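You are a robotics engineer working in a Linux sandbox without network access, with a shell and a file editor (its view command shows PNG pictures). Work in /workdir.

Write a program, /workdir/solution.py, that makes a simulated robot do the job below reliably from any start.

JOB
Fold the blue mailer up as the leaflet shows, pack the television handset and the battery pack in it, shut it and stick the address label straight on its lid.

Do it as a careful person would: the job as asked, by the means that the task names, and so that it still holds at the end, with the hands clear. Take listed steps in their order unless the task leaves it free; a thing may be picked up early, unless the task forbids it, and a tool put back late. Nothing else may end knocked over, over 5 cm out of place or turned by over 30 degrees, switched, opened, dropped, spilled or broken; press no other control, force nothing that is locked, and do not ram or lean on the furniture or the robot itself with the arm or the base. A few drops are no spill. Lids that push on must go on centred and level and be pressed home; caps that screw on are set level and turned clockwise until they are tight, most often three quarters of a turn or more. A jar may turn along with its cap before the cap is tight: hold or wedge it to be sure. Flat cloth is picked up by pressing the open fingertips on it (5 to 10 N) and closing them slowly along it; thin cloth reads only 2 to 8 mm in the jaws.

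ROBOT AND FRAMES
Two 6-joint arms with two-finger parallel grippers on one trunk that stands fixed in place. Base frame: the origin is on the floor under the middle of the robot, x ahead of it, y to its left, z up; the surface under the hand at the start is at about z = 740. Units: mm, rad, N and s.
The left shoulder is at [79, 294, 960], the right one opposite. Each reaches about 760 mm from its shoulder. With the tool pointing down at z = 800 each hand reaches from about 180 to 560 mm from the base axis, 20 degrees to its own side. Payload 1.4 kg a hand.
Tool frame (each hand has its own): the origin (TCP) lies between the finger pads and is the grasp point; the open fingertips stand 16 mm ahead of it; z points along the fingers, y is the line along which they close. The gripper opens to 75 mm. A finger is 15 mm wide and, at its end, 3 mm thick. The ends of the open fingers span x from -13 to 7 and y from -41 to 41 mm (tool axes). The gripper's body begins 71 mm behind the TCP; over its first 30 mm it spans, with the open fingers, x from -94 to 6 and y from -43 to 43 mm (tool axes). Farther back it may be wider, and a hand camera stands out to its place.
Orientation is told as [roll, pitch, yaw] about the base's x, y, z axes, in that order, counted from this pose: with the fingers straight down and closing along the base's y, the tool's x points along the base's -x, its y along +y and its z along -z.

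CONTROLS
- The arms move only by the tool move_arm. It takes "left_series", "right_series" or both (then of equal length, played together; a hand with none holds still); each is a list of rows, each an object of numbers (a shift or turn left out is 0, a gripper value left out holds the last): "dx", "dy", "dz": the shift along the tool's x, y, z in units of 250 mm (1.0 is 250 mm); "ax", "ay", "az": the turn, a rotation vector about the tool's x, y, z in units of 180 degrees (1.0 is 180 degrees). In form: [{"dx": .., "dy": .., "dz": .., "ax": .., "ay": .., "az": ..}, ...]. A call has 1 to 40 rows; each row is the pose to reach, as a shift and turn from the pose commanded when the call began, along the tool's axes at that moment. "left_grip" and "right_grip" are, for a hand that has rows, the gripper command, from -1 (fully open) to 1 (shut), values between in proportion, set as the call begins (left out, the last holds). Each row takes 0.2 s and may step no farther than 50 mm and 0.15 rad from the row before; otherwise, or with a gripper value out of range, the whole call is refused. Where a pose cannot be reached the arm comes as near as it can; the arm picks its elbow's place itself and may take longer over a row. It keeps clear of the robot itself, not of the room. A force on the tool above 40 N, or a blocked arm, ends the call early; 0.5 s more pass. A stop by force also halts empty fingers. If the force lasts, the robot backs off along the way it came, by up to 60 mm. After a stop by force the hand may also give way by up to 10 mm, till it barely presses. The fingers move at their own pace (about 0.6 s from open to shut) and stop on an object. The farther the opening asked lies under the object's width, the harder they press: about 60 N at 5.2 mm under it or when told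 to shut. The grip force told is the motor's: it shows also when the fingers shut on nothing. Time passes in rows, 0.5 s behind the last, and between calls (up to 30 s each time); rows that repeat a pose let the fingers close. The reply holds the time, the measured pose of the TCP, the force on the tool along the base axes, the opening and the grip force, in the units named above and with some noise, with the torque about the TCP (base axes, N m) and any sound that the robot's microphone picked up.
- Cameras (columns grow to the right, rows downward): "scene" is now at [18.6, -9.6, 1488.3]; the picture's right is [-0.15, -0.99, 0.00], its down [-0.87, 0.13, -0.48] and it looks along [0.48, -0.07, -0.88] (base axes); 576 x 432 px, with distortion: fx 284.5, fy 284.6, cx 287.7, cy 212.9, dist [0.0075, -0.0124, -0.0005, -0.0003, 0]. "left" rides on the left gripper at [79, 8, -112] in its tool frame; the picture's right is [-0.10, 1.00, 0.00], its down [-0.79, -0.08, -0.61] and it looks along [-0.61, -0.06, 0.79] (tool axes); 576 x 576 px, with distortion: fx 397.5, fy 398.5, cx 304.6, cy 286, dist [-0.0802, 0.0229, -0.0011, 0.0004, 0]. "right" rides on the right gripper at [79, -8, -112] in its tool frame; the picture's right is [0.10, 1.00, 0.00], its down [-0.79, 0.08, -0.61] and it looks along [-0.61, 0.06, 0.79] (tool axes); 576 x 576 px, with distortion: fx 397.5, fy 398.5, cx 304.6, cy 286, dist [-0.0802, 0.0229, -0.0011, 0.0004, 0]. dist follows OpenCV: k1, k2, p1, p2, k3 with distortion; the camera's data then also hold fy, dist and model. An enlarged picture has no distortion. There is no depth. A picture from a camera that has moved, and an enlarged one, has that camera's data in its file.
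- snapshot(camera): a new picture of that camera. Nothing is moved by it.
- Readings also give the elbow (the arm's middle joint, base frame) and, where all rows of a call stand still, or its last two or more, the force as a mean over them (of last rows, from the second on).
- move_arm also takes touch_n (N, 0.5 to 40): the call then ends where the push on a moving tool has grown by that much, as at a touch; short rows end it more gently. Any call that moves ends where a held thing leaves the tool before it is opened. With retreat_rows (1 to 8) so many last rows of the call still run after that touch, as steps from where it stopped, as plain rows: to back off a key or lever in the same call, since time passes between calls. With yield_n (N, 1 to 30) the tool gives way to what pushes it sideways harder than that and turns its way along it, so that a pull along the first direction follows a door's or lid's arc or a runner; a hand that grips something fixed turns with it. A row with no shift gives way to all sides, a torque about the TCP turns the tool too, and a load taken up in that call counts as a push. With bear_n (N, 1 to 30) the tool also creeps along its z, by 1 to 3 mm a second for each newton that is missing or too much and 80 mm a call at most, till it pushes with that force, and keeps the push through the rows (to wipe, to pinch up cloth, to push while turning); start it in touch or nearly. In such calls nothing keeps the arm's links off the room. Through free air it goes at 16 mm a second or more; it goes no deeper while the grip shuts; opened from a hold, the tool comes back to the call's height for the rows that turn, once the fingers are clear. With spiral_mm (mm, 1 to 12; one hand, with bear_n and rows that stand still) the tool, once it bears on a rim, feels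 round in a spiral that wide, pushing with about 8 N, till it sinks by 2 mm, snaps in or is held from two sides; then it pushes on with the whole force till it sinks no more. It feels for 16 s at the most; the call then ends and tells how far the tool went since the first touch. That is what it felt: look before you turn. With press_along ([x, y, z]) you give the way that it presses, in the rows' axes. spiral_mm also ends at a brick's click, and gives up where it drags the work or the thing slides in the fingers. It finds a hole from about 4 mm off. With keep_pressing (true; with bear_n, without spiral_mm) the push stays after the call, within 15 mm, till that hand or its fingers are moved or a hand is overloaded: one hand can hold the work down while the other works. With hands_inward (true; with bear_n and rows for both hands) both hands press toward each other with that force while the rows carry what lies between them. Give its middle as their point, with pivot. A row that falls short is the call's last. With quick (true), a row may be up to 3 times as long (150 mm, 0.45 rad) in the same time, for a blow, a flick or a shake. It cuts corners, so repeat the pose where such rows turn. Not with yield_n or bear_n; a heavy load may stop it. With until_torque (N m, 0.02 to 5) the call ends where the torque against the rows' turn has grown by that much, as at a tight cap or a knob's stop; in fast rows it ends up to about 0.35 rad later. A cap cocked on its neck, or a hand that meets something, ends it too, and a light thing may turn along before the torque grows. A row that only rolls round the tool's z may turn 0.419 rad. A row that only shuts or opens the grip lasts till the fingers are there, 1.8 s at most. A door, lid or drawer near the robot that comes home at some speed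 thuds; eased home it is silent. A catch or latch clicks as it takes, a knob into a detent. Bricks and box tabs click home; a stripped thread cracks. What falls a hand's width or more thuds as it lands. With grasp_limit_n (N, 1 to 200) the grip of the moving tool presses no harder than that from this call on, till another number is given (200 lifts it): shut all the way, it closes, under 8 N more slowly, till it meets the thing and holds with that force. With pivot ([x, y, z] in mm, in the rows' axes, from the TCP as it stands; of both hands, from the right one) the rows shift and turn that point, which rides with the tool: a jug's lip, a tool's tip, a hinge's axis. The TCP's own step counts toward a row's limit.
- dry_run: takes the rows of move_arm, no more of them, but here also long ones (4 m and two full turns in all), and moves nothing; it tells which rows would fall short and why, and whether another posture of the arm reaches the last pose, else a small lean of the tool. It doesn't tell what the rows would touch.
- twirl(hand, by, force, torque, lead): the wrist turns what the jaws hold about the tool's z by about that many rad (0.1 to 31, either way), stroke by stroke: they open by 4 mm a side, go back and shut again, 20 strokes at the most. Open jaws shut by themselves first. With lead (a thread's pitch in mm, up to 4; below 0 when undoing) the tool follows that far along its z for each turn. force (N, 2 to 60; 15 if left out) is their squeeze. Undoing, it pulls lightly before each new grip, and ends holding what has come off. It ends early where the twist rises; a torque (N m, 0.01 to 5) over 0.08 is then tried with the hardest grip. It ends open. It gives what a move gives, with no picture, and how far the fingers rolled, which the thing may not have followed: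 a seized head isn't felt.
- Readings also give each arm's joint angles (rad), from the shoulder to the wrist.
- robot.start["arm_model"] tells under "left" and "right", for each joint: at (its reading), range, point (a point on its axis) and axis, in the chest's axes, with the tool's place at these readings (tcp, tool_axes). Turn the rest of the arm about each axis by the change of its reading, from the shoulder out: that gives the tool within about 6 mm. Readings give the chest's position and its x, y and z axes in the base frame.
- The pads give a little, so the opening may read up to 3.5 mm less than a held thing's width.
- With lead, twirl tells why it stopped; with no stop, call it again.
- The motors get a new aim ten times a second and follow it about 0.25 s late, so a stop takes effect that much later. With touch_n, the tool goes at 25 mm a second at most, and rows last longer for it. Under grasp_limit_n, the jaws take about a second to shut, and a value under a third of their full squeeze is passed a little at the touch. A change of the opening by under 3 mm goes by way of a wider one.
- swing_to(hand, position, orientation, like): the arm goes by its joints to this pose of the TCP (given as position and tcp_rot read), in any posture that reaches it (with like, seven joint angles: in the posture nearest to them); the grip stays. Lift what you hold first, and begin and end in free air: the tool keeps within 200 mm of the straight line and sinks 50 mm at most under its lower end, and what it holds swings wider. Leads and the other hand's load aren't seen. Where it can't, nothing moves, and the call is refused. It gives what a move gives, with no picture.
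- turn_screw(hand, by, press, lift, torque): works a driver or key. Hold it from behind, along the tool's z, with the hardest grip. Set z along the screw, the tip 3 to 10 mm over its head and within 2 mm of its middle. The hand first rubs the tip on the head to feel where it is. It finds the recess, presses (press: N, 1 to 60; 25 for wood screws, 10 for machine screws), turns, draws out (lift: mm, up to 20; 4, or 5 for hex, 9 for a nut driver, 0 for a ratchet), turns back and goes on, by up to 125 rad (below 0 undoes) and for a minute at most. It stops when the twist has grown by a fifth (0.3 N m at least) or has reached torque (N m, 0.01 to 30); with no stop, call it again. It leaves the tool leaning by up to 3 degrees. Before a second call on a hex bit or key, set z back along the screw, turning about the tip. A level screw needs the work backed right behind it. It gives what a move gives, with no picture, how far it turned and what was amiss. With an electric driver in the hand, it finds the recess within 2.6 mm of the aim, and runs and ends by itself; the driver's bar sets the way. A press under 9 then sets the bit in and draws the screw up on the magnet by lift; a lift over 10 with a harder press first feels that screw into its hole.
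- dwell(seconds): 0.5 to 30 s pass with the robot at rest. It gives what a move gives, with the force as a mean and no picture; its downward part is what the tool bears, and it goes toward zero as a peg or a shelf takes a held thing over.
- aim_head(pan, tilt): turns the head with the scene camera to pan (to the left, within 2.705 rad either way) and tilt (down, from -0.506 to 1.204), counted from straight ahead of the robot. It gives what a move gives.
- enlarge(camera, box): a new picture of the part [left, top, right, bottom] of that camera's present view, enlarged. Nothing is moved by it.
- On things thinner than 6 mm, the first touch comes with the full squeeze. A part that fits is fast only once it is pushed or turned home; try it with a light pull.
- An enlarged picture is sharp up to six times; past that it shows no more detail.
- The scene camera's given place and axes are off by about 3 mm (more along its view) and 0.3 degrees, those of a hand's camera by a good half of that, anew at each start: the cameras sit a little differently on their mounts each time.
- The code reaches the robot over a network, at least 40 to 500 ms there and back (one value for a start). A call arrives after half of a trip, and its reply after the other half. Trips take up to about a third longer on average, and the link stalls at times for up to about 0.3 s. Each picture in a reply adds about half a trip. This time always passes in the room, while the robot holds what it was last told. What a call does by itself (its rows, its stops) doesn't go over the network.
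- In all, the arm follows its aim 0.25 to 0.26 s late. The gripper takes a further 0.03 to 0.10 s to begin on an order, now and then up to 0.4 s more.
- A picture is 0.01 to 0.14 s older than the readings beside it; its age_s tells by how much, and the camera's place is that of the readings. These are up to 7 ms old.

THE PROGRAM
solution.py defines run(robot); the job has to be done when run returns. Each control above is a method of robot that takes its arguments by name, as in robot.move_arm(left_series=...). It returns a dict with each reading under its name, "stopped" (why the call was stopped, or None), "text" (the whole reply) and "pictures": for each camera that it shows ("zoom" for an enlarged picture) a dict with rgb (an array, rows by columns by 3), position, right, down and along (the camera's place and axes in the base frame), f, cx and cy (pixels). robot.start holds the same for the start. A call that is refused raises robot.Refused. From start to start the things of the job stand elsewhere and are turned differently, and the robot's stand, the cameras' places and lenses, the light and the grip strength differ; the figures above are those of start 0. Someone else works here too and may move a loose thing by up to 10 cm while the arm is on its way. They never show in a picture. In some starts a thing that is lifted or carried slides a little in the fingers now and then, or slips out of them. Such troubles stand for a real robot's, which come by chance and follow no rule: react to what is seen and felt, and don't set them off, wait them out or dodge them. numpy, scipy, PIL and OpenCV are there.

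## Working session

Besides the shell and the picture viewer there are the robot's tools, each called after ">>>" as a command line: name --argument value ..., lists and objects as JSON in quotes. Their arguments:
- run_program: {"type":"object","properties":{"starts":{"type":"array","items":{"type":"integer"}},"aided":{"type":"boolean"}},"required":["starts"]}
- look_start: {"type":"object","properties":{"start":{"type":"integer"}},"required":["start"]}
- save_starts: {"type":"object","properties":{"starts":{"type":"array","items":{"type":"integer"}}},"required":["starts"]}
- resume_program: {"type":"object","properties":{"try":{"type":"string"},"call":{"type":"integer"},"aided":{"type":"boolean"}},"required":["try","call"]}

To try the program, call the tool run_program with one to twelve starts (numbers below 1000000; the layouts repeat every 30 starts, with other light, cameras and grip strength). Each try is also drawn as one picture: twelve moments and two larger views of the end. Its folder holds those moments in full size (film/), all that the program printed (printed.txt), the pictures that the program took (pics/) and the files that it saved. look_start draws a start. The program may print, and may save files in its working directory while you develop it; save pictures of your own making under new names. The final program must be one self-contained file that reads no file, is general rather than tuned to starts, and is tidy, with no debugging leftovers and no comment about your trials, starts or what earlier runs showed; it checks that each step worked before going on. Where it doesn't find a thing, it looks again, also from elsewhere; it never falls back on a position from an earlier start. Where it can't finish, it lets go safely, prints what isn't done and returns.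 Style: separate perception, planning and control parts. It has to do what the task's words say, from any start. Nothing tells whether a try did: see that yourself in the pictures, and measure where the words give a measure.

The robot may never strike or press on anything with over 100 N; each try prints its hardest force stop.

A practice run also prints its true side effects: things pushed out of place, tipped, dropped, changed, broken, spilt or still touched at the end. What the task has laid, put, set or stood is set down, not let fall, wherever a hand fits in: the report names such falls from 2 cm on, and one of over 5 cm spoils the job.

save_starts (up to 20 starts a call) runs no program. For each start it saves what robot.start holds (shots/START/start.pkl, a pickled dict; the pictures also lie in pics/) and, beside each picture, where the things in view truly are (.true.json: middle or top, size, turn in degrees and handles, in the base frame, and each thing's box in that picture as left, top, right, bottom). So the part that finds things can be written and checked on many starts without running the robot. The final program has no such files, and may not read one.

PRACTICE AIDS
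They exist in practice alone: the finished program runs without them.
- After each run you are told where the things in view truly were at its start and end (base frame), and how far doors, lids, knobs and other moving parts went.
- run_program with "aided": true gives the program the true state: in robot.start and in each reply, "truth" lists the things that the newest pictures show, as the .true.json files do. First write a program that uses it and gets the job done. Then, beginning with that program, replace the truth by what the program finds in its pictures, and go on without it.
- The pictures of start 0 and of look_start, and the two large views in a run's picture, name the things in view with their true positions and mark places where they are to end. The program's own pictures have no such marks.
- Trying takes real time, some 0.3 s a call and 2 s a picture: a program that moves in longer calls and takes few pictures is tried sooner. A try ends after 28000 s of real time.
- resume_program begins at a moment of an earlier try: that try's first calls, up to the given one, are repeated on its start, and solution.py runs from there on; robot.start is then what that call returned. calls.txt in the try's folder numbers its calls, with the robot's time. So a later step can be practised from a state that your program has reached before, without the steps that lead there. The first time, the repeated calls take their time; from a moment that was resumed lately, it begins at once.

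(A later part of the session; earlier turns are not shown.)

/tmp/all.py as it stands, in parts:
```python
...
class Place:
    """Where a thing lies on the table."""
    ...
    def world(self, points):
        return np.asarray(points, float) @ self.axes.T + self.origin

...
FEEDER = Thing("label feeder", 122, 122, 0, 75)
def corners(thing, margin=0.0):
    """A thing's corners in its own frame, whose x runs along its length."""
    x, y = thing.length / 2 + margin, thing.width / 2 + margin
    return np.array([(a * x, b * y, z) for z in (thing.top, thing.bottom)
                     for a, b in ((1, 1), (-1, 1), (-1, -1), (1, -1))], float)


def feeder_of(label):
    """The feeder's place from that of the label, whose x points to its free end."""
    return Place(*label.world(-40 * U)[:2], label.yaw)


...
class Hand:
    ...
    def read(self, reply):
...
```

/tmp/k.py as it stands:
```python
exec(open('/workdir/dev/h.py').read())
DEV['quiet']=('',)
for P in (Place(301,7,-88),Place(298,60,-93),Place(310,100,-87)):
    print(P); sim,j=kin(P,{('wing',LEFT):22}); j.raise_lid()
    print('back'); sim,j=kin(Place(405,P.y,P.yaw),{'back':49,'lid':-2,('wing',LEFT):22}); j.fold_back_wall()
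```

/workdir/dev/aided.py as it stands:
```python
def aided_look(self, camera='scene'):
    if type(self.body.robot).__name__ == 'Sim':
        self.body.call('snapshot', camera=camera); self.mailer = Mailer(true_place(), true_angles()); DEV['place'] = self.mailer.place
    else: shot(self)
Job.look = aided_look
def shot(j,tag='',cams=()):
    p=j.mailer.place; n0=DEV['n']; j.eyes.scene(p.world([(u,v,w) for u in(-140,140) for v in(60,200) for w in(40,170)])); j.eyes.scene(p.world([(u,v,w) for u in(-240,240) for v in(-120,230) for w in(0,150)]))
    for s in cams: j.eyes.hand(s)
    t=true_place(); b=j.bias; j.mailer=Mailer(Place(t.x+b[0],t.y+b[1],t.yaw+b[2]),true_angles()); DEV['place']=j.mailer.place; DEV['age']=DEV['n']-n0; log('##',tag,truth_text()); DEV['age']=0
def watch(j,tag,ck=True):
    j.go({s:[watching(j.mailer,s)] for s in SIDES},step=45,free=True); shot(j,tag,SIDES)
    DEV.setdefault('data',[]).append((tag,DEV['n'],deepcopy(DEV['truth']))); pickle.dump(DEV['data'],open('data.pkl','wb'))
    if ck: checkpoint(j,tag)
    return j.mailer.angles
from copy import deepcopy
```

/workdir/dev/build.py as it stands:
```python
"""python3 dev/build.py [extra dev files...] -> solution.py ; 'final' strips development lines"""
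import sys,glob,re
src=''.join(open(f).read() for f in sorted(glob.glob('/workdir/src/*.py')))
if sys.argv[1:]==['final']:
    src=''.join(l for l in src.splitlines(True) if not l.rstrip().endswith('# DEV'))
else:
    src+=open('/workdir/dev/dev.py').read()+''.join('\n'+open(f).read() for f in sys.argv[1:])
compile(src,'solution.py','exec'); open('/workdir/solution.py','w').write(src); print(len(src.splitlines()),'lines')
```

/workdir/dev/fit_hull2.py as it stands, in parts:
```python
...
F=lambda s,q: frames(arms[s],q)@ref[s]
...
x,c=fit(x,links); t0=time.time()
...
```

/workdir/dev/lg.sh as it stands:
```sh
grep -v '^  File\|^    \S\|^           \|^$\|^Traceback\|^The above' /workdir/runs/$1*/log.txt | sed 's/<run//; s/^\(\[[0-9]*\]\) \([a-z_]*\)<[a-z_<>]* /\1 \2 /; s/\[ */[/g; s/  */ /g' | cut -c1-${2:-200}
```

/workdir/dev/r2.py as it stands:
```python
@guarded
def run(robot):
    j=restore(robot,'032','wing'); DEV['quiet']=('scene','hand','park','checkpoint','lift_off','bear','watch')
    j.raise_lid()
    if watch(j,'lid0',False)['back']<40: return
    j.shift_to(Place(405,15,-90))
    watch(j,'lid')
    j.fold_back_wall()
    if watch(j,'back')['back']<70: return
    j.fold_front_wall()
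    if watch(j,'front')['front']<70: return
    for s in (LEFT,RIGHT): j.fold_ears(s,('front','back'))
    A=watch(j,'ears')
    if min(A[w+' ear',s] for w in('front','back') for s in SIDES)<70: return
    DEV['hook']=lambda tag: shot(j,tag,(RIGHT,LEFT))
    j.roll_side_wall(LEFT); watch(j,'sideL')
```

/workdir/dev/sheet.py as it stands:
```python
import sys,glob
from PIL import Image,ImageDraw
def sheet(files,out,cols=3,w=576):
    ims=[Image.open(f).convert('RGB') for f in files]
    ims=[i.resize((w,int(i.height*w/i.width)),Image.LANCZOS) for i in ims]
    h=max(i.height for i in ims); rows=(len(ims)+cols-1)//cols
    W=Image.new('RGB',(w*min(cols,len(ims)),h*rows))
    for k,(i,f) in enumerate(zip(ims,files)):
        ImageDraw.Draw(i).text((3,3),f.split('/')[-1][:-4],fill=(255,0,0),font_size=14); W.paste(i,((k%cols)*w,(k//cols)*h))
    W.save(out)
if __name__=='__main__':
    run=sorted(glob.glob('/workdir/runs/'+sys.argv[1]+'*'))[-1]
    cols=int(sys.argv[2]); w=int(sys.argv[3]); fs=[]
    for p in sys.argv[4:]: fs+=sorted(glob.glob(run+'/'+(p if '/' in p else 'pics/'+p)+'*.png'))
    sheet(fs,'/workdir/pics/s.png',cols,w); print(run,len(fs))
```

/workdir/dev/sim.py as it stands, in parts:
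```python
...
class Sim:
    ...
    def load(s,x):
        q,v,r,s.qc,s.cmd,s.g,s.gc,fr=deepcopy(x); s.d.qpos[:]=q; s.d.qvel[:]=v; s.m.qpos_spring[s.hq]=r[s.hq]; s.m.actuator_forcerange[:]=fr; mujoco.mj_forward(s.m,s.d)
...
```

```bash
cd /workdir && echo "Kin.__name__='Sim'" >> dev/h.py && cat dev/sim.py dev/clear.py && python3 /tmp/k.py 2>&1 | tail -40
```

```text
"""My own rough physics model (from measurements) with the robot's call interface."""
import mujoco, pickle, time
from copy import deepcopy
from scipy.spatial import ConvexHull
def nm(k): return k if isinstance(k,str) else k[0].replace(' ','_')+('R' if k[1]>0 else 'L')
TRUTHNAME={'front':'front wall','back':'back wall','lid':'lid','flap':'tuck flap'}
for s_,w_ in((1,'right'),(-1,'left')):
    for k_,t_ in(('front ear','front ear'),('back ear','back ear'),('wing','lid wing'),('outer','outer wall'),('top','wall top'),('inner','inner wall')): TRUTHNAME[k_,s_]=w_+' '+t_
def S(a,k=1e-3): return ' '.join(f'{x*k:.6g}' for x in np.ravel(a))
def QU(R): return S(np.roll(Rotation.from_matrix(R).as_quat(),1),1)
def finger_pieces(s):
    L=[(16,-6,8,3),(0,-19.5,8,6),(-15,-32,8,8),(-36,-50,9,15),(-58,-90,10,22)]
    return [np.array([(x,s*y,z) for z,a,b,t in L[i:i+2] for x in(a,b) for y in(0,t)],float) for i in range(4)]
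def cyl(c0,c1,r,n=12):
    c0,c1=np.array(c0,float),np.array(c1,float); z=unit(c1-c0); x=unit(np.cross(z,[.3,.5,.81])); y=np.cross(z,x)
    return np.array([c+r*(x*cos(a)+y*sin(a)) for c in(c0,c1) for a in np.arange(n)*360/n])
def box(lo,hi): return np.array([(x,y,z) for x in(lo[0],hi[0]) for y in(lo[1],hi[1]) for z in(lo[2],hi[2])],float)
def hand_pieces(side):
    return {'body':box((-94,-43,-90),(6,43,-60)),'motor':cyl((-44,0,-88),(-44,0,-170),35),'stick':cyl((0,0,-105),(85,-8*side,-125),7,6),
            'cam':(box((-21,-21,-25),(21,21,2))@turn(V,-37.6).T+(79,-8*side,-112))}
class Refused(Exception): pass
class Sim:
    Refused=Refused
    def __init__(s,place,items=(),feeder=None,mu=(1.0,0.5,0.4),seed=0,kk=1.0,neg=140):
        st=pickle.load(open('/workdir/shots/7/start.pkl','rb')); s.model=st['arm_model']; s.shapes=[]; meshes=[]
        def geom(name,body,P,col,cls,mass=None):
            meshes.append(f'<mesh name="{name}" vertex="{S(P)}" inertia="convex"/>'); s.shapes.append((name,body,P,col))
            return f'<geom name="{name}" type="mesh" mesh="{name}" class="{cls}" '+(f'mass="{mass}"' if mass else '')+'/>'
        s.arms={h:Arm(s.model[h],vec(0,0,960)) for h in('left','right')}; X=''; act=''; excl=''
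        for side in SIDES:
            h=HAND_NAME[side]; A=s.arms[h]; close=''
            for j in range(6):
                X+=f'<body name="{h}{j}" gravcomp="1"><joint name="{h}{j}" pos="{S(A.points[j])}" axis="{S(A.axes[j],1)}" ref="{A.home[j]}" range="{A.low[j]} {A.high[j]}" armature="{.032 if j<3 else .002}" damping="{5 if j<3 else 1.2}" frictionloss="{[.35,1.05,.95,.07,.07,.07][j]}" solimpfriction=".99 .999 .001" solreffriction=".004 1"/>'
                X+=f'<inertial pos="{S((A.points[j]+A.points[min(j+1,5)])/2)}" mass="{[.3,1.4,1,.45,.4,.3][j]}" diaginertia=".001 .001 .001"/>'; close+='</body>'
                act+=f'<position joint="{h}{j}" kp="{80 if j<3 else 10}"/>'
                if j in(1,2): X+=geom(f'{h}_link{j}',f'{h}{j}',cyl(A.points[j],A.points[j+1],34),(225,225,225),h)
                if j==3:
                    X+=geom(f'{h}_wrist',f'{h}{j}',cyl(A.points[3]-A.axes[3]*35,A.points[3]+A.axes[3]*35,34),(70,70,70),h)
                    X+=geom(f'{h}_wrist2',f'{h}{j}',cyl(A.tcp+A.tool@(-44,0,-166)+A.axes[4]*-96,A.tcp+A.tool@(-44,0,-166)+A.axes[4]*30,31),(70,70,70),h)
            X+=f'<body name="{h}tool" pos="{S(A.tcp)}" quat="{QU(A.tool)}" gravcomp="1">'
            for n,P in hand_pieces(side).items(): X+=geom(f'{h}_{n}',h+'tool',P,(90,90,90),h,.08)
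            for f in(1,-1):
                X+=f'<body name="{h}f{f}" gravcomp="1"><joint name="{h}f{f}" type="slide" axis="0 {f} 0" range="0 .0375" solreflimit=".004 1" solimplimit=".99 .999 .001" armature=".3" damping="60"/>'
                for i,P in enumerate(finger_pieces(f)): X+=geom(f'{h}_f{"+" if f>0 else "-"}{i}',f'{h}f{f}',P,(140,120,110),h,.01)
                X+='</body>'; act+=f'<position joint="{h}f{f}" kp="23000" forcerange="-60 60"/>'
            X+='</body>'+close
        def slab(out,panel,name):
            P=out.copy()
            lines=[PANELS[k] for k in PANELS if PANELS[k].parent==name]+([panel] if panel.parent else [])
            for L in lines:
                n=np.cross(L.axis,UP); d=(P-L.hinge)@n; sg=np.sign(d.mean())
                P+=np.where(np.abs(d)<.5,sg*1.15,0)[:,None]*n
            return np.vstack([P+UP*1.1,P-UP*1.1])
        def body(k):
            p=PANELS[k]; n=nm(k); o=''
            area=abs(np.cross(p.outline,np.roll(p.outline,-1,0))[:,2].sum())/2; m=area*.5e-6
            if p.parent is None:
                o+=f'<body name="base" pos="{S(place.origin)}" quat="{QU(place.axes)}"><freejoint name="box"/>'
                parts=[((-89.5,-52.9),(89.5,52.9))]+[((min(a*93,a*97.2),-52.9),(max(a*93,a*97.2),52.9)) for a in(1,-1)]
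                for i,(lo,hi) in enumerate(parts): o+=geom(f'base{i}','base',box((*lo,0),(*hi,2.2)),(60,110,190),'card',m if i==0 else 1e-4)
            else:
                d=(p.outline-p.hinge)@np.cross(p.axis,UP); on=p.outline[np.abs(d)<.5]@p.axis; K=kk*.25*(on.max()-on.min())/108
                o+=f'<body name="{n}"><joint name="{n}" pos="{S(p.hinge)}" axis="{S(p.axis,1)}" range="{np.radians(-neg)} {np.radians(140)}" stiffness="{K}" damping="{K*.03}" frictionloss="{K*.017}" armature="2e-5" solreflimit=".004 1" solimplimit=".97 .99 .001"/>'
                o+=geom(n,n,slab(p.outline,p,k),(60,110,190),'card',m)
                if k[0]=='inner':
                    for a in(1,-1): o+=geom(f'{n}tab{a}',n,np.array([(k[1]*u,a*v,w) for u,v in((224,17),(227.3,19.5),(227.3,36.5),(224,39)) for w in(0,2.2)]),(220,220,240),'card',1e-5)
            return o+''.join(body(c) for c in PANELS if PANELS[c].parent==k)+'</body>'
        X+=body('base'); s.items=items
        for name,size,pl,mass,col in items:
            n=name.split()[0]; X+=f'<body name="{n}" pos="{S(pl.origin+UP*size[2]/2)}" quat="{QU(pl.axes)}"><freejoint/>'+geom(n,n,box(-np.array(size)/2,np.array(size)/2),col,'item',mass)+'</body>'
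        X+=geom('plate','world',box((-100,-450,800),(150,450,848)),(50,50,55),'plate')
        if feeder: X+=geom('feeder','world',feeder.world(box((-60,-60,0),(60,60,75))),(40,40,50),'item')
        s.shapes.append(('table','world',box((150,-550,730),(800,550,740)),(130,150,135)))
        xml=f'''<mujoco><compiler angle="radian" autolimits="true"/><option timestep=".002" integrator="implicitfast" cone="elliptic" impratio="10"><flag multiccd="enable"/></option>
<default><geom solref=".004 1" solimp=".97 .995 .001" condim="3"/>
<default class="left"><geom contype="1" conaffinity="14" friction="{mu[0]}" priority="2"/></default><default class="right"><geom contype="2" conaffinity="13" friction="{mu[0]}" priority="2"/></default>
<default class="card"><geom contype="4" conaffinity="7" friction="{mu[2]}"/></default><default class="item"><geom contype="4" conaffinity="7" friction=".6" priority="1"/></default><default class="plate"><geom contype="8" conaffinity="0"/></default></default>
<asset>{''.join(meshes)}</asset><worldbody><geom name="table" type="plane" pos="0 0 .74" size="2 2 1" contype="4" conaffinity="7" friction="{mu[1]}" priority="1"/>{X}</worldbody>
<equality>{''.join(f'<joint joint1="{h}f1" joint2="{h}f-1" solref=".004 1" solimp=".99 .999 .001"/>' for h in s.arms)}</equality>
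<contact><exclude body1="leftf1" body2="leftf-1"/>{''.join(f'<exclude body1="{nm(("outer",a))}" body2="{nm(("inner",a))}"/>' for a in SIDES)}</contact><actuator>{act}</actuator></mujoco>'''
        s.m=mujoco.MjModel.from_xml_string(xml); s.d=mujoco.MjData(s.m); m=s.m
        s.jq={h:np.array([m.joint(f'{h}{j}').qposadr[0] for j in range(6)]) for h in s.arms}; s.ja={'right':np.arange(6),'left':np.arange(8,14)}
        s.keys=[k for k in PANELS if k!='base']; s.hq=np.array([m.joint(nm(k)).qposadr[0] for k in s.keys])
        s.qc={h:A.home.copy() for h,A in s.arms.items()}; s.cmd={h:A.pose(A.home) for h,A in s.arms.items()}; s.g={h:.0375 for h in s.arms}; s.gc=dict(s.g)
        for h in s.arms:
            for f in(1,-1): s.d.qpos[m.joint(f'{h}f{f}').qposadr[0]]=.0375
        s.frames=[]; s.seen={}; s.n=0; s.rec=False; s.verbose=True; s.run(0.1,None); s.start=dict(s.reply(),arm_model=s.model)
    def save(s): return deepcopy((s.d.qpos.copy(),s.d.qvel.copy(),s.m.qpos_spring.copy(),s.qc,s.cmd,s.g,s.gc,s.m.actuator_forcerange.copy()))
    def load(s,x):
        q,v,r,s.qc,s.cmd,s.g,s.gc,fr=deepcopy(x); s.d.qpos[:]=q; s.d.qvel[:]=v; s.m.qpos_spring[s.hq]=r[s.hq]; s.m.actuator_forcerange[:]=fr; mujoco.mj_forward(s.m,s.d)
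    def set_angles(s,A):
        for k,a in A.items(): i=s.hq[s.keys.index(k)]; s.d.qpos[i]=s.m.qpos_spring[i]=np.radians(a)
    def run(s,T,path):
        m,d=s.m,s.d; f=np.zeros(6)
        for i in range(int(round(T/.02))):
            for h in s.arms:
                if path and h in path:
                    Q=path[h]; t=np.clip((i*.02-.15)/.2,0,len(Q)-1); k=min(int(t),len(Q)-2); s.qc[h]=Q[k]+(Q[k+1]-Q[k])*(t-k)
                d.ctrl[s.ja[h]]=s.qc[h]; s.gc[h]+=np.clip(s.g[h]-s.gc[h],-.0013,.0013); d.ctrl[s.ja[h][-1]+1:s.ja[h][-1]+3]=s.gc[h]
            mujoco.mj_step(m,d,10)
            q=d.qpos[s.hq]; r=m.qpos_spring[s.hq]; y=np.radians(12)
            sg=np.sign(q); aq=np.abs(q); ar=r*sg; on=(aq>y)&(aq-ar>y)
            ar=np.where(on,np.maximum(ar,.55*(aq-y)),ar); ar=np.where(on&(.68*(aq-y)>ar),ar+(.68*(aq-y)-ar)*.02/5,ar); m.qpos_spring[s.hq]=np.where(on,ar*sg,r)
            if i%3==0:
                for c in range(d.ncon):
                    a,b=m.geom(d.contact.geom1[c]).name,m.geom(d.contact.geom2[c]).name
                    if b.startswith(('left','right')) and not a.startswith(('left','right')): a,b=b,a
                    if a.startswith(('left','right')):
                        mujoco.mj_contactForce(m,d,c,f); s.seen[a,b]=max(s.seen.get((a,b),0),np.linalg.norm(f[:3]))
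            if s.rec and i%10==0: s.frames.append((d.time,s.n,d.qpos.copy()))
    def place(s):
        b=s.d.body('base'); R=b.xmat.reshape(3,3); return Place(*(b.xpos[:2]*1000),np.degrees(np.arctan2(R[1,0],R[0,0]))),np.degrees(np.arccos(min(1,R[2,2])))
    def angles(s): return dict(zip(s.keys,np.degrees(s.d.qpos[s.hq])))
    def reply(s):
        pl,tilt=s.place(); r={'t':round(s.d.time,1),'stopped':None,'text':'','pictures':{},'chest position':[0,0,960.]}
        r['truth']=[{'name':'blue mailer','centre':[pl.x,pl.y,741],'yaw':pl.yaw,'tilt':round(tilt)}]+[{'name':'blue mailer '+TRUTHNAME[k],'now':a} for k,a in s.angles().items()]
        for name,*_ in s.items:
            b=s.d.body(name.split()[0]); R=b.xmat.reshape(3,3); r['truth'].append({'name':name,'centre':(b.xpos*1000).round(1).tolist(),'yaw':np.degrees(np.arctan2(R[1,0],R[0,0])),'tilt':round(np.degrees(np.arccos(min(1,R[2,2]))))})
        for h,A in s.arms.items():
            q=s.d.qpos[s.jq[h]]; p,R=A.pose(q); w=-np.linalg.solve(A.jacobian(q,np.zeros(3)).T,(s.qc[h]-q)*np.r_[[8e4]*3,[1e4]*3])
            r.update({h+'_position':p,h+'_tcp_rot':Rotation.from_matrix(R@TOOL_DOWN).as_euler('xyz'),h+'_joint angles':np.insert(q,2,0),h+'_wrist_force':w[:3],h+'_torque':w[3:]/1000,
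                      h+'_finger_gap':sum(s.d.joint(f'{h}f{f}').qpos[0] for f in(1,-1))*1000,h+'_grasp_force':abs(s.d.actuator_force[s.ja[h][-1]+1])})
        return r
    def move_arm(s,left_series=None,right_series=None,left_grip=None,right_grip=None,grasp_limit_n=None,**k):
        path={}; s.n+=1
        for h,rows,g in(('left',left_series,left_grip),('right',right_series,right_grip)):
            if not rows: continue
            p0,R0=s.cmd[h]; Q=[s.qc[h]]; prev=(p0,R0); assert len(rows)<=40
            for r in rows:
                p=p0+R0@vec(*(r.get(a,0) for a in('dx','dy','dz')))*250; R=R0@rotation(vec(*(r.get(a,0) for a in('ax','ay','az')))*np.pi)
                assert np.linalg.norm(p-prev[0])<=50 and np.linalg.norm(rotvec(R@prev[1].T))<=.15; prev=(p,R)
                q,e=s.arms[h].solve(p,R,Q[-1]); Q.append(q)
                if e>1: print('SIM falls short',h,p.round(),round(e,1))
            s.cmd[h]=prev; path[h]=Q; n=len(rows)
            if g is not None: s.g[h]=(1-g)/2*.0375-(.0026 if g==1 else 0)
            if grasp_limit_n: a=s.ja[h][-1]+1; s.m.actuator_forcerange[a:a+2]=(-min(60,grasp_limit_n),60)
        s.run(n*.2+.7,path); return s.reply()
    def dwell(s,seconds): s.n+=1; s.run(seconds,None); return s.reply()
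    def snapshot(s,camera): return {'truth':s.reply()['truth'],'pictures':{},'text':'','stopped':None}
    def contacts(s):
        o={}
        for (a,b),f in s.seen.items():
            if f>.3 and not(a[:5]==b[:5]): o.setdefault(a.replace('left_','L.').replace('right_','R.'),[]).append(f'{b}:{f:.0f}')
        s.seen={}; return ' '.join(f'{a}>{",".join(v)}' for a,v in sorted(o.items()))
    def draw(s,eye,at,size=(400,300),f=520,qpos=None):
        d=s.d
        if qpos is not None: d=mujoco.MjData(s.m); d.qpos[:]=qpos; mujoco.mj_kinematics(s.m,d)
        eye=np.array(eye,float); z=unit(at-eye); x=unit(np.cross(z,UP)); C=np.array([x,np.cross(z,x),z]); Wd,H=size
        im=np.full((H,Wd,3),245,np.uint8); Z=np.zeros((H,Wd)); ID=np.zeros((H,Wd),np.int32); gx,gy=np.meshgrid((np.arange(Wd)-Wd/2)/f,(np.arange(H)-H/2)/f); fid=0
        for name,body,P,col in s.shapes:
            if name=='plate' or 'link1' in name: continue
            b=d.body(body); Pw=P@b.xmat.reshape(3,3).T+b.xpos*1000; Pc=(Pw-eye)@C.T
            if Pc[:,2].min()<20 and name!='table': continue
            hull=ConvexHull(Pc); eqs=np.unique(hull.equations.round(4),axis=0)
            for e in eqs:
                if e[3]<=0: continue
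                on=Pc[np.abs(Pc@e[:3]+e[3])<.15]
                if len(on)<3: continue
                mask=np.zeros((H,Wd),np.uint8)
                if name=='table':
                    if abs((e[:3]@C)[2])<.9: continue
                    mask[:]=1
                else: cv2.fillConvexPoly(mask,cv2.convexHull((on[:,:2]/on[:,2:]*f+(Wd/2,H/2)).round().astype(np.int32)),1)
                yy,xx=np.nonzero(mask); inv=np.clip(-(gx[yy,xx]*e[0]+gy[yy,xx]*e[1]+e[2])/e[3],0 if name=='table' else 1/on[:,2].max(),1 if name=='table' else 1/on[:,2].min()); k=inv>Z[yy,xx]; yy,xx=yy[k],xx[k]
                Z[yy,xx]=inv[k]; im[yy,xx]=np.array(col)*(.65+.35*((e[:3]@C)@unit(vec(-.3,-.4,.85)))); fid+=1; ID[yy,xx]=fid if name[:4] not in('left','righ') else hash(name)%9999+1000
        im[(ID!=np.roll(ID,1,0))|(ID!=np.roll(ID,1,1))]//=2
        return im
"""clearances of a hand pose in my model (design aid)"""
def pose_sim(sim,place,angles):
    sim.d.qpos[sim.hq]=np.radians([angles.get(k,0) for k in sim.keys]); a=sim.m.joint('box').qposadr[0]
    sim.d.qpos[a:a+3]=place.origin/1000; sim.d.qpos[a+3:a+7]=np.roll(Rotation.from_matrix(place.axes).as_quat(),1)
def put(sim,side,way,gap=0,q0=None):
    h=HAND_NAME[side]; A=sim.arms[h]; q,e=A.solve(way.tcp,way.axes,A.home if q0 is None else q0)
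    if e>1:
        q=A.home
        H=Way(*A.pose(q),at=np.zeros(3))
        for s_ in(.25,.5,.75,1): w=H.toward(way,s_); q,e=A.solve(w.tcp,w.axes,q)
    sim.d.qpos[sim.jq[h]]=q
    for f in(1,-1): sim.d.qpos[sim.m.joint(f'{h}f{f}').qposadr[0]]=gap/2000
    return q,e,np.degrees(np.minimum(q-A.low,A.high-q))
def gaps_of(sim,side,skip=(),other=True,lim=40):
    m,d=sim.m,sim.d; mujoco.mj_kinematics(m,d); h=HAND_NAME[side]; out={}
    if not hasattr(sim,'gn'): sim.gn=[m.geom(i).name for i in range(m.ngeom)]
    for i,a in enumerate(sim.gn):
        if not a.startswith(h) or 'link1' in a: continue
        for k,b in enumerate(sim.gn):
            if b.startswith(h) or ('tab' in b and b!='table') or 'link1' in b or (not other and b.startswith(('left','right'))): continue
            pa=a.split('_')[1]
            if any(pa.replace('+','').replace('-','') in s[0].split(',') and b.startswith(s[1]) for s in skip): continue
            if b!='table' and np.linalg.norm(d.geom_xpos[i]-d.geom_xpos[k])>m.geom_rbound[i]+m.geom_rbound[k]+lim/1000: continue
            x=mujoco.mj_geomDistance(m,d,i,k,lim/1000,None)*1000
            if x<lim-.1: key=(pa.replace('+','').replace('-',''),b); out[key]=min(out.get(key,99),x)
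    return out
def report(sim,side,way,gap=0,skip=(),n=5,tag='',other=True):
    q,e,mar=put(sim,side,way,gap); g=gaps_of(sim,side,skip,other)
    print(tag,HAND_NAME[side][0],'REACH %.0f'%e if e>1 else '','jm%d=%.0f'%(mar.argmin()+1,mar.min()),' '.join(f'{a}>{b}:{x:.0f}' for (a,b),x in sorted(g.items(),key=lambda t:t[1])[:n]))
def search(sim,side,fway,grid,gap=0,skip=(),n=5,other=False,soft={'f0':8,'f1':5,'f2':2}):
    import itertools; res=[]
    for p in itertools.product(*grid):
        q,e,mar=put(sim,side,fway(*p),gap)
        if e>1 or mar.min()<6: continue
        g={k:x+soft.get(k[0],0) for k,x in gaps_of(sim,side,skip,other).items()}; k=min(g,key=g.get) if g else None
        res.append((round(g[k]) if g else 40,p,k,round(mar.min())))
    res.sort(key=lambda r:-r[0]); print('  ',len(res),'ok;',' | '.join(f'{p} {c} {k and k[0]+">"+k[1]} jm{jm}' for c,p,k,jm in res[:n])); return res
def sweep(sim,P,states,skipL=(),skipR=(),gapL=0,gapR=0,tag=''):
    """states: list of (label, angles, leftway, rightway) -> worst margins, following the joints continuously"""
    q={LEFT:None,RIGHT:None}; worst={}
    def note(k,x,lab):
        if x<worst.get(k,(1e9,))[0]: worst[k]=(x,lab)
    for lab,A,wl,wr in states:
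        pose_sim(sim,P,A); bl={}
        for s,w,gp in((LEFT,wl,gapL),(RIGHT,wr,gapR)):
            if w is None: put(sim,s,Job.parking(s)); continue
            arm=sim.arms[HAND_NAME[s]]; q[s],e,_=put(sim,s,w,gp,q[s]); n=HAND_NAME[s][0].upper()
            c=q[s]+arm.jacobian(q[s],w.at)[:3].T@w.force/STIFFNESS; mar=np.degrees(np.minimum(c-arm.low,arm.high-c))
            note(n+'j',mar.min()-e,f'{lab}:j{mar.argmin()+1}'); note(n+'T',trunk_gap(*arm.pose(c)),lab); bl[s]=balls(arm,c)
        if len(bl)==2: x,k=arms_gap(bl[LEFT],bl[RIGHT]); note('AA',x,f'{lab}:{k}')
        for s,w,sk in((LEFT,wl,skipL),(RIGHT,wr,skipR)):
            if w is None: continue
            for k,x in gaps_of(sim,s,sk).items():
                if x!=0: note(HAND_NAME[s][0].upper()+'c',x,f'{lab}:{k[0]}>{k[1]}')
    print(tag,' '.join(f'{k}={x:.0f}({lab})' for k,(x,lab) in sorted(worst.items()) if x<40))
    return worst
Place(x=301, y=7, yaw=-88)
[7] raise_lid<<module> t=0 |l[-108   51  123] F[-1 15 -5] g75 box(301,7,-88,t0) Lw=22
[8] raise_lid<<module> t=0
[9] raise_lid<<module> t=0 |l[-108   78  121] F[ 1 -4  3] g75
back
[20] fold_back_wall<<module> t=0 |l[-108   11  101] F[-3 11 15] g75 box(405,7,-88,t0) B=49 L=-2
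[23] fold_back_wall<<module> t=0 |l[-108   51  116] F[ 1 -4  4] g75
Place(x=298, y=60, yaw=-93)
Traceback (most recent call last):
  File "/tmp/k.py", line 4, in <module>
    print(P); sim,j=kin(P,{('wing',LEFT):22}); j.raise_lid()
                                               ~~~~~~~~~~~^^
  File "/tmp/all.py", line 1243, in raise_lid
    self.grip_wing(mailer.way((-15, -22, CARD), tool(U, 14, heading(150))))
    ~~~~~~~~~~~~~~^^^^^^^^^^^^^^^^^^^^^^^^^^^^^^^^^^^^^^^^^^^^^^^^^^^^^^^^^
  File "/tmp/all.py", line 1227, in grip_wing
    self.reach({RIGHT: holder.moved(UP * 14), LEFT: ways[0]}, {LEFT: gap, RIGHT: 0})
    ~~~~~~~~~~^^^^^^^^^^^^^^^^^^^^^^^^^^^^^^^^^^^^^^^^^^^^^^^^^^^^^^^^^^^^^^^^^^^^^^
  File "/tmp/all.py", line 1086, in reach
    self.go(tracks, gaps, step=45, free=True)
    ~~~~~~~^^^^^^^^^^^^^^^^^^^^^^^^^^^^^^^^^^
  File "/tmp/all.py", line 960, in go
    rows = self._rows(self._interpolated(ways, step))
  File "<string>", line 33, in rows
  File "/tmp/all.py", line 1017, in _rows
    plans = {side: self.hands[side].plan(track) for side, track in ways.items()}
                   ~~~~~~~~~~~~~~~~~~~~~^^^^^^^
  File "/tmp/all.py", line 921, in plan
    raise Setback(f"the {self.name} hand does not reach {way.point.round()}")
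Setback: the left hand does not reach [482. 207. 815.]
```

```bash
cd /workdir && python3 dev/build.py dev/aided.py dev/r2.py
```

```text
1465 lines
```

>>> resume_program --try "032_start15" --call 56 --aided true

```text
start 15: the program ran to its end; ended at 218 s after 50 calls; force stops 0; side effects: order is still touched; picture: runs/037_start15/film.png
truly, at the start (base frame, mm): blue mailer middle [424.0, -19.0, 741.0], turned -68.0 degrees; television handset middle [454.0, 353.0, 749.0], turned 38.0 degrees; blue mailer inside top [428.0, -17.0, 743.0], turned -68.0 degrees; battery pack middle [337.0, 358.0, 748.0], turned -22.0 degrees; address label middle [425.0, -375.0, 815.0], turned -100.0 degrees; blue mailer left inner wall middle [349.0, 163.0, 741.0], turned to 0.0 degrees (shut 90.0, open 0.0); blue mailer left wall top middle [362.0, 132.0, 741.0], turned to 0.0 degrees (shut 90.0, open 0.0); blue mailer left outer wall middle [375.0, 101.0, 741.0], turned to -0.0 degrees (shut 90.0, open 0.0); blue mailer left back ear middle [455.0, 123.0, 741.0], turned to 0.0 degrees (shut 90.0, open 0.0); blue mailer left front ear middle [302.0, 59.0, 741.0], turned to -0.0 degrees (shut 90.0, open 0.0); blue mailer front wall middle [346.0, -51.0, 741.0], turned to 0.0 degrees (shut 90.0, open 0.0); blue mailer left lid wing middle [537.0, 147.0, 741.0], turned to 0.0 degrees (shut 90.0, open 0.0); blue mailer right front ear middle [392.0, -160.0, 741.0], turned to -0.0 degrees (shut 90.0, open 0.0); blue mailer back wall middle [502.0, 14.0, 741.0], turned to -0.0 degrees (shut 90.0, open 0.0); blue mailer right outer wall middle [473.0, -138.0, 741.0], turned to -0.0 degrees (shut 90.0, open 0.0); blue mailer right wall top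 middle [486.0, -169.0, 741.0], turned to 0.0 degrees (shut 90.0, open 0.0)
truly, at the end (base frame, mm): blue mailer middle [396.0, 8.0, 741.0], turned -91.0 degrees; television handset middle [454.0, 353.0, 749.0], turned 38.0 degrees; blue mailer inside top [400.0, 8.0, 743.0], turned -91.0 degrees; battery pack middle [337.0, 358.0, 748.0], turned -22.0 degrees; address label middle [425.0, -375.0, 815.0], turned -100.0 degrees; blue mailer back wall middle [454.0, 8.0, 772.0], turned to 82.1 degrees (shut 90.0, open 0.0); blue mailer right outer wall middle [395.0, -121.0, 741.0], turned to 0.0 degrees (shut 90.0, open 0.0); blue mailer right back ear middle [458.0, -111.0, 770.0], turned to -13.3 degrees (shut 90.0, open 0.0); blue mailer front wall middle [312.0, 9.0, 742.0], turned to 0.1 degrees (shut 90.0, open 0.0); blue mailer right front ear middle [312.0, -109.0, 742.0], turned to 0.1 degrees (shut 90.0, open 0.0); blue mailer right wall top middle [394.0, -155.0, 742.0], turned to 0.3 degrees (shut 90.0, open 0.0); blue mailer lid middle [494.0, 7.0, 841.0], turned to -34.3 degrees (shut 90.0, open 0.0); blue mailer right lid wing middle [493.0, -102.0, 841.0], turned to 0.2 degrees (shut 90.0, open 0.0); blue mailer left front ear middle [315.0, 128.0, 742.0], turned to 0.2 degrees (shut 90.0, open 0.0); blue mailer right inner wall middle [394.0, -188.0, 742.0], turned to 0.0 degrees (shut 90.0, open 0.0); blue mailer left back ear middle [461.0, 126.0, 770.0], turned to -13.3 degrees (shut 90.0, open 0.0)
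truly, parts that move: blue mailer left inner wall turns from 90 (shut) to 0 (open) degrees: 0 at the start, 0 to 0 on the way, -0 at the end; blue mailer left wall top turns from 90 (shut) to 0 (open) degrees: 0 at the start, 0 to 0.5 on the way, 0.3 at the end; blue mailer left outer wall turns from 90 (shut) to 0 (open) degrees: -0 at the start, -0 to 0.1 on the way, 0 at the end; blue mailer left back ear turns from 90 (shut) to 0 (open) degrees: 0 at the start, -27.9 to 0.2 on the way, -13.3 at the end; blue mailer left front ear turns from 90 (shut) to 0 (open) degrees: -0 at the start, -0 to 0.2 on the way, 0.2 at the end; blue mailer front wall turns from 90 (shut) to 0 (open) degrees: 0 at the start, 0 to 0.2 on the way, 0.1 at the end; blue mailer left lid wing turns from 90 (shut) to 0 (open) degrees: 0 at the start, 0 to 46.5 on the way, 20.6 at the end; blue mailer right front ear turns from 90 (shut) to 0 (open) degrees: -0 at the start, -0 to 0.1 on the way, 0.1 at the end
ck lid 84
ck back 102
EXC Setback('a hand could not follow its way')
```

```bash
cd /workdir && sh dev/lg.sh 037 220; python3 dev/sheet.py 037 4 400 '*left' '*right'
```

```text
restored right [0.5 -0.3 -0.6]
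restored left [-0.5 -1. 0.7]
[57] reach t=107 |r[-16 -22 15] F[0 1 1] g0 |l[-138 177 27] F[-1 -2 2] g42 box(301,7,-88,t0) Lw=9
[59] grip_wing t=113 |l[-107 179 16] F[-3 -2 1] g42 Lw=17
[60] grip_wing t=115 |l[-102 178 21] F[-1 1 2] g2 Lw=46
[61] raise_lid t=119 |l[-110 49 124] F[-5 7 -1] g2 B=93 L=-14 Lw=22
[62] raise_lid t=125
[63] raise_lid t=126 |l[-110 80 121] F[-2 -3 2] g2 B=71 L=3 Lw=21
[64] release_wing t=128 |l[-108 130 98] F[-2 -4 1] g2 B=46 Lw=29
[65] release_wing t=130 |l[-109 131 98] F[0 0 0] g30 Lw=22
[66] release_wing t=132 |l[-150 121 123] F[2 0 -1] g30
## lid0 box(301,7,-88,t0) B=46? Lw=22
[73] reach t=144 |r[129 -17 14] F[1 0 1] g0 |l[-127 -11 18] F[0 1 3] g0
[75] slide t=149 |r[130 94 4] F[0 -5 11] g0 |l[-130 104 3] F[-1 -4 5] g0 box(400,9,-90,t0)
[76] slide t=151 |r[130 98 4] F[-1 4 0] g0 |l[-127 112 4] F[1 4 0] g0 box(405,9,-91,t0)
[77] slide t=152 |r[130 81 4] F[0 4 -1] g0 |l[-127 95 4] F[1 4 -1] g0 box(397,8,-91,t0)
## lid box(396,8,-91,t0) B=46? Lw=22?
=== checkpoint lid at call 84
[85] reach t=166 |r[-14 -34 13] F[1 0 1] g0 |l[-147 119 117] F[0 0 1] g42 box(396,8,-91,t0) B=43
[87] grip_wing t=171 |l[-105 129 96] F[-1 -3 2] g42
[88] grip_wing t=173 |l[-106 130 95] F[-1 -3 1] g2 B=47 Lw=30
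[89] fold_back_wall t=177 |l[-107 3 94] F[-2 5 14] g2 B=143 L=-65 Lbe=-16 Lw=20
[90] crease t=184 |l[-107 1 91] F[-2 4 9] g2 B=147 L=-68 Lbe=-28
[91] crease t=191 L=-69
[92] fold_back_wall t=192 |l[-108 44 108] F[0 -3 3] g2 B=121 L=-59 Lbe=-13
[93] release_wing t=194 |l[-110 90 113] F[0 -5 0] g2 B=87 L=-34
[94] release_wing t=196 |l[-109 89 113] F[0 0 1] g30 B=82 Lw=21
[95] release_wing t=197 |l[-155 82 133] F[1 0 -2] g30 Rbe=-13
## back box(396,8,-91,t0) B=82? L=-34? Rbe=-13? Lbe=-13 Lw=21
=== checkpoint back at call 102
[103] reach t=209 |r[31 9 15] F[0 0 1] g0 |l[-229 -43 128] F[0 0 1] g0
[105] hold t=214
 NEAR {'left trunk': (6, 23)}
[106] reach t=218 |l[-41 -108 119] F[-6 -4 0] g0
 > left hand out of reach, approached as far as the arm can: row 16 (row 16: the arm would meet the other arm; short by 4.0 mm and 0.035 rad)
 > the left forearm leant on something, up to 4 N
 ~^^^^^^^
_path>.Setback: a hand could not follow its way
real time 218
/workdir/runs/037_start15 6
```

View /workdir/pics/s.png

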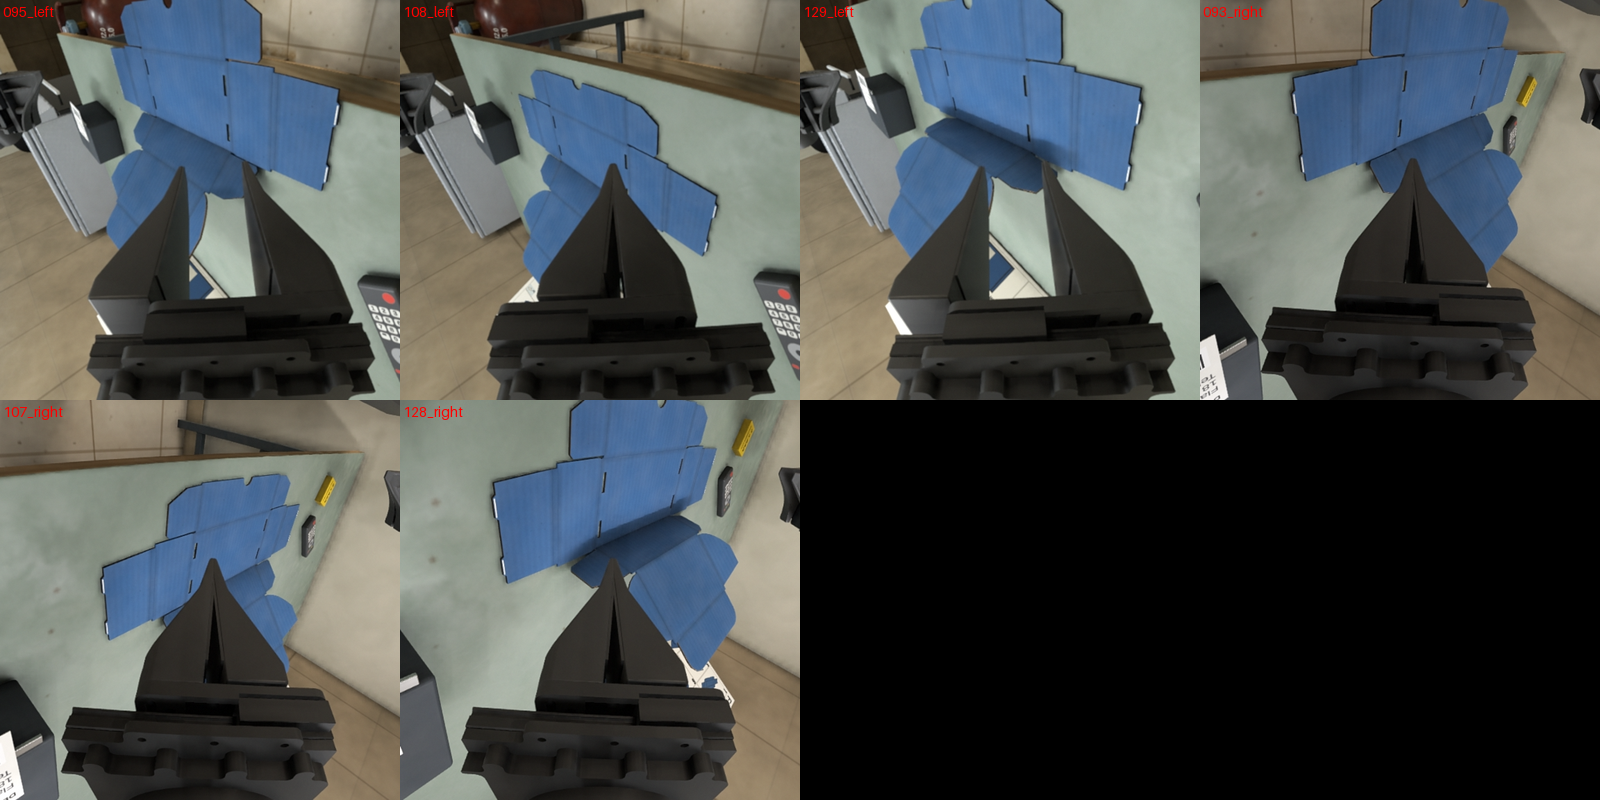

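```bash
cd /workdir && cat > /tmp/lay.py <<'E'
import json,glob,numpy as np
exec(open('/workdir/dev/h.py').read())
for n in range(20):
    T={}
    for f in glob.glob(f'shots/{n}/pics/*.true.json'):
        for t in json.load(open(f))['things']: T[t['name']]=t
    o=f'{n:2d} '
    for k in('blue mailer','television handset','battery pack','address label'):
        t=T.get(k); o+=(f"({t['centre'][0]:4.0f},{t['centre'][1]:4.0f},{t['yaw']:4.0f}) " if t else '   -            ')
    t=T.get('address label')
    if t:
        L=Place(t['centre'][0],t['centre'][1],t['yaw']-90); F=feeder_of(L); c=F.world(corners(FEEDER)); i=c[:,1].argmax(); o+=f' feeder corner {c[i,:2].round()}'
    print(o, [k for k in T if not k.startswith('blue') and k not in('television handset','battery pack','address label')])
E
python3 /tmp/lay.py; cat dev/r3.py; cat dev/fit_hull2.py
```

```text
 0 ( 384, -11, -67) ( 396, 305,  27) ( 649, 237, 107) ( 371,-361, -59)  feeder corner [ 426. -257.] []
 1 ( 341, -84,-100) ( 296, 227, 150) ( 430, 250,  -5) ( 335,-378,-108)  feeder corner [ 334. -313.] []
 2 ( 455, -18, -78) ( 390, 417,-121) ( 581, 280,  14) ( 475,-355, -59)  feeder corner [ 530. -251.] []
 3 ( 293, -43, -99) ( 328, 278,  74) ( 427, 212, -49) ( 296,-366, -75)  feeder corner [ 378. -281.] []
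 4 ( 416,-128, 134) ( 252, 123, -55) ( 431, 110,   4) ( 372,-452, -86)  feeder corner [ 468. -384.] []
 5 ( 468,-110,-124) ( 547, 149,  46) ( 434, 173,  87) ( 402,-470, -95)  feeder corner [ 386. -407.] []
 6 ( 367,  11,-106) ( 347, 368, 106) ( 528, 411,  -6) ( 429,-281,-106)  feeder corner [ 426. -217.] []
 7 ( 387, -64,-100) ( 358, 300, 136) ( 279, 124, 176) ( 358,-464,-115)  feeder corner [ 365. -400.] []
 8 ( 360,   8,-119) ( 320, 468, 167) ( 576, 234,-147) ( 361,-296,-107)  feeder corner [ 359. -232.] []
 9 ( 277,-177,-111) ( 372, 304,-107) ( 513,  99,  63) ( 348,-474, -86)  feeder corner [ 444. -406.] []
10 ( 383, -67,-113) ( 292, 161, 113) ( 402, 254,  79) ( 412,-429, -83)  feeder corner [ 505. -356.] []
11 ( 263,-158, -75) ( 308, 177,-165) ( 457,  99,  -8) ( 383,-522, -57)  feeder corner [ 434. -416.] []
12 ( 344,   1,-120) ( 392, 389, -19) ( 561, 272, 100) ( 346,-385, -78)  feeder corner [ 432. -304.] []
13 ( 435,   5, -38) ( 407, 414,  82) ( 373, 268, 160) ( 413,-287, -89)  feeder corner [ 513. -224.] ['label feeder']
14 ( 372, -99, -68) ( 350, 249,-118) ( 458, 133,-131) ( 327,-414,-104)  feeder corner [ 321. -350.] ['label feeder']
15 ( 424, -19, -68) ( 454, 353,  38) ( 337, 358, -22) ( 425,-375,-100)  feeder corner [ 415. -311.] []
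16 ( 440, -68,  -9) ( 487, 359,  -2) ( 279, 207,-132) ( 357,-322,-121)  feeder corner [ 370. -259.] ['label feeder']
17 ( 448, -77, 113) ( 393, 498, 137) ( 385, 361, -93) ( 388,-365, -69)  feeder corner [ 460. -272.] []
18 ( 432, -78,  38) ( 426, 359, -77) ( 645, 282, 160) ( 480,-360, -54)  feeder corner [ 526. -251.] []
19 ( 344, -33,-100) ( 586, 404, -23) ( 577, 236, 178) ( 426,-299, -80)  feeder corner [ 515. -221.] []
@guarded
def run(robot):
    j=Job(robot); j.park(gaps={1:0,-1:0}); rng=np.random.default_rng(1); data=[]
    def pose(side):
        while True:
            c=rng.uniform(-175,35); d=rng.uniform(0,360); lean=rng.uniform(0,1)**1.5*60
            cam=heading(c-90)*(1,side,1) if 0 else vec(sin(c),-side*cos(c),0)
            tw=heading(d)
            if tw[1]*side<-0.4 and lean>15: continue
            return tool(cam,lean,tw)
    def ok(side,ways):
        h=j.hands[side]; q=h.joints; Q=[]
        for w in ways:
            q,e=h.arm.solve(w.tcp,w.axes,q); Q.append(q)
            if e>1 or trunk_gap(w.tcp,w.axes)<10 or min((q-h.arm.low).min(),(h.arm.high-q).min())<.05: break
        return Q[:-1] if len(Q)<len(ways) else Q
    while len(data)<420:
        s=int(rng.choice(SIDES)); A=pose(s); B=pose(-s)
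        pb=vec(rng.uniform(330,450),rng.uniform(-40,40),rng.uniform(720,820))
        d=unit(vec(rng.normal()*.9,-s,rng.normal()*.25)); tgt=pb+rng.normal(size=3)*(45,10,40)
        fixed=Way(pb,B); far=[Way(tgt+d*x,A) for x in np.arange(300,0,-9.)]
        hs,hb=j.hands[s],j.hands[-s]
        wa=[hs.way.toward(far[0],t) for t in(.3,.6)]+far
        wb=[hb.way.toward(fixed,t) for t in(.3,.6)]+[fixed]*len(far)
        Qa,Qb=ok(s,wa),ok(-s,wb[:3])
        if len(Qb)<3 or len(Qa)<24: continue
        n=len(Qa); R=lambda ws:[Row(v.tcp,v.axes,None,None,None) for v in ws[:n]]
        r=robot.dry_run(**{hs.name+'_series':hs.series(R(wa)),hb.name+'_series':hb.series(R(wb))})
        data.append((s,np.array(Qa),Qb[2],r['text']))
        if len(data)<7: log(r['text'][:400])
    pickle.dump((data,robot.start['arm_model']),open('dry.pkl','wb'))
    # is the resting hand taken at its aim or where it stands?
    H=Way(vec(400,-35,742),tool(-V,26,V)); j.reach({RIGHT:H.moved(UP*14)}); out=[]
    for f in(0,20):
        if f: j.bear({RIGHT:H},f)
        h=j.hands[LEFT]
        for d in(vec(-1,.3,0),vec(0,1,0),vec(.6,1,0)):
            far=[Way(vec(400,0,760)+unit(d)*x,tool(V,6,-V)) for x in np.arange(170,0,-5.)]
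            ws=[h.way.toward(far[0].moved(UP*100),t) for t in(.5,1)]+far
            r=robot.dry_run(left_series=h.series([Row(v.tcp,v.axes,None,None,None) for v in ws])); log(f,r['text'][:32],r['text'][-150:])
            out.append((ok(LEFT,ws),j.hands[RIGHT].joints,j.hands[RIGHT].told[:2],r['text']))
    pickle.dump(out,open('rest.pkl','wb')); j.lift_off([RIGHT])
__name__='x'; exec(open('/workdir/dev/fit_hull.py').read())
def frames(arm,q):
    total,shift,out=np.eye(3),np.zeros(3),[]
    for point,axis,angle in zip(arm.points,arm.axes,q-arm.home):
        step=rotation(axis*angle); shift=shift+total@(point-step@point); total=total@step
        M=np.eye(4); M[:3,:3]=total; M[:3,3]=shift; out.append(M)
    return np.array(out)
ref={}
for s,a in arms.items():
    p,R,pts,ax=a.chain(np.zeros(6)); T=np.eye(4); T[:3,:3]=R; T[:3,3]=p; ref[s]=np.linalg.inv(frames(a,np.zeros(6)))@T
    if s==1: J=(pts-p)@R; print(J.round().tolist(),(ax@R).round().tolist())
F=lambda s,q: frames(arms[s],q)@ref[s]
SA,SB,FA,FB=[],[],[],[]
for s,Qa,Qb,text in data:
    m=re.findall(r'(left|right) hand would fall short.*?\(row (\d+): ([^;]*); short by ([\d.]+) mm and ([\d.]+)',text)
    k=tuple((h==HAND_NAME[s],why,int(r)>3) for h,r,why,*_ in m); b=F(-s,Qb)
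    if not m: fr=Qa[14::2]
    elif k==((True,'the arm would meet the other arm',True),):
        r=int(m[0][1])-1; short=float(m[0][3]); SA.append(F(s,Qa[r]+(Qa[r-1]-Qa[r])*short/9)); SB.append(b); fr=Qa[max(2,r-5):r-1:2]
    else: continue
    for q in fr: FA.append(F(s,q)); FB.append(b)
A,B=np.array(SA+FA),np.array(SB+FB); n=len(SA)
def evalm(x,links,jac=False):
    x=x.reshape(-1,4); Al,Bl=A[:,links],B[:,links]; Ra,Rb=Al[...,:3,:3],Bl[...,:3,:3]
    a=np.einsum('nkij,kj->nki',Ra,x[:,:3])+Al[...,:3,3]; b=np.einsum('nkij,kj->nki',Rb,x[:,:3])+Bl[...,:3,3]
    V_=a[:,:,None]-b[:,None]; L=np.linalg.norm(V_,axis=-1); D=L-x[:,3][:,None]-x[:,3][None]
    i,j=np.unravel_index(D.reshape(len(D),-1).argmin(1),D.shape[1:]); N=np.arange(len(D)); d=D[N,i,j]; on=(N<n)|(d<0)
    if not jac: return d*on
    u=V_[N,i,j]/L[N,i,j][:,None]; G=np.zeros((len(D),len(x),4))
    G[N,i,:3]+=np.einsum('ni,nij->nj',u,Ra[N,i]); G[N,j,:3]-=np.einsum('ni,nij->nj',u,Rb[N,j]); G[N,i,3]-=1; G[N,j,3]-=1
    return G.reshape(len(D),-1)*on[:,None]
def fit(x,links): 
    r=least_squares(lambda x:evalm(x,links),x,lambda x:evalm(x,links,True),loss='soft_l1',f_scale=2,max_nfev=40); return r.x,r.cost
rng=np.random.default_rng(0)
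x=np.array([(85,0,-120,15),(0,0,0,15),(0,0,-40,30),(-44,0,-110,40),(-44,0,-166,40)]+[(a,b,-80,20) for a in(-81,-5) for b in(-35,35)]+[(*J[4],40),(*J[3],40),(*J[3],40),(*(J[3]*.7+J[2]*.3),40)],float).ravel(); links=[5]*9+[4,3,2,2]
x,c=fit(x,links); t0=time.time()
while time.time()-t0<330:
    y=x.reshape(-1,4).copy(); l=list(links); k=rng.integers(len(y))
    if len(y)<18 and rng.random()<.3: y=np.vstack([y,y[k]]); l.append(l[k]); k=-1
    else:
        k2=rng.integers(len(y))
        if rng.random()<.5: y[k]=y[k2]; l[k]=l[k2]
    y[k,:3]+=rng.normal(size=3)*25; y[k,3]=rng.uniform(8,35)
    if rng.random()<.15: l[k]=int(np.clip(l[k]+rng.choice([-1,1]),2,5))
    y,c2=fit(y.ravel(),l)
    if c2<c-(8 if len(l)>len(links) else 0): x,c,links=y,c2,l
r=evalm(x,links); print(c,np.percentile(r[:n],[0,5,25,50,75,95,100]),r[n:].min())
use=(np.abs(evalm(x,links,True)[:n]).reshape(n,-1,4)[:,:,3]>0).sum(0)
for l,p,u in sorted(zip(links,x.reshape(-1,4).round().tolist(),use)): print(l,p,u)
pickle.dump((x,links),open('/tmp/hull.pkl','wb'))
```

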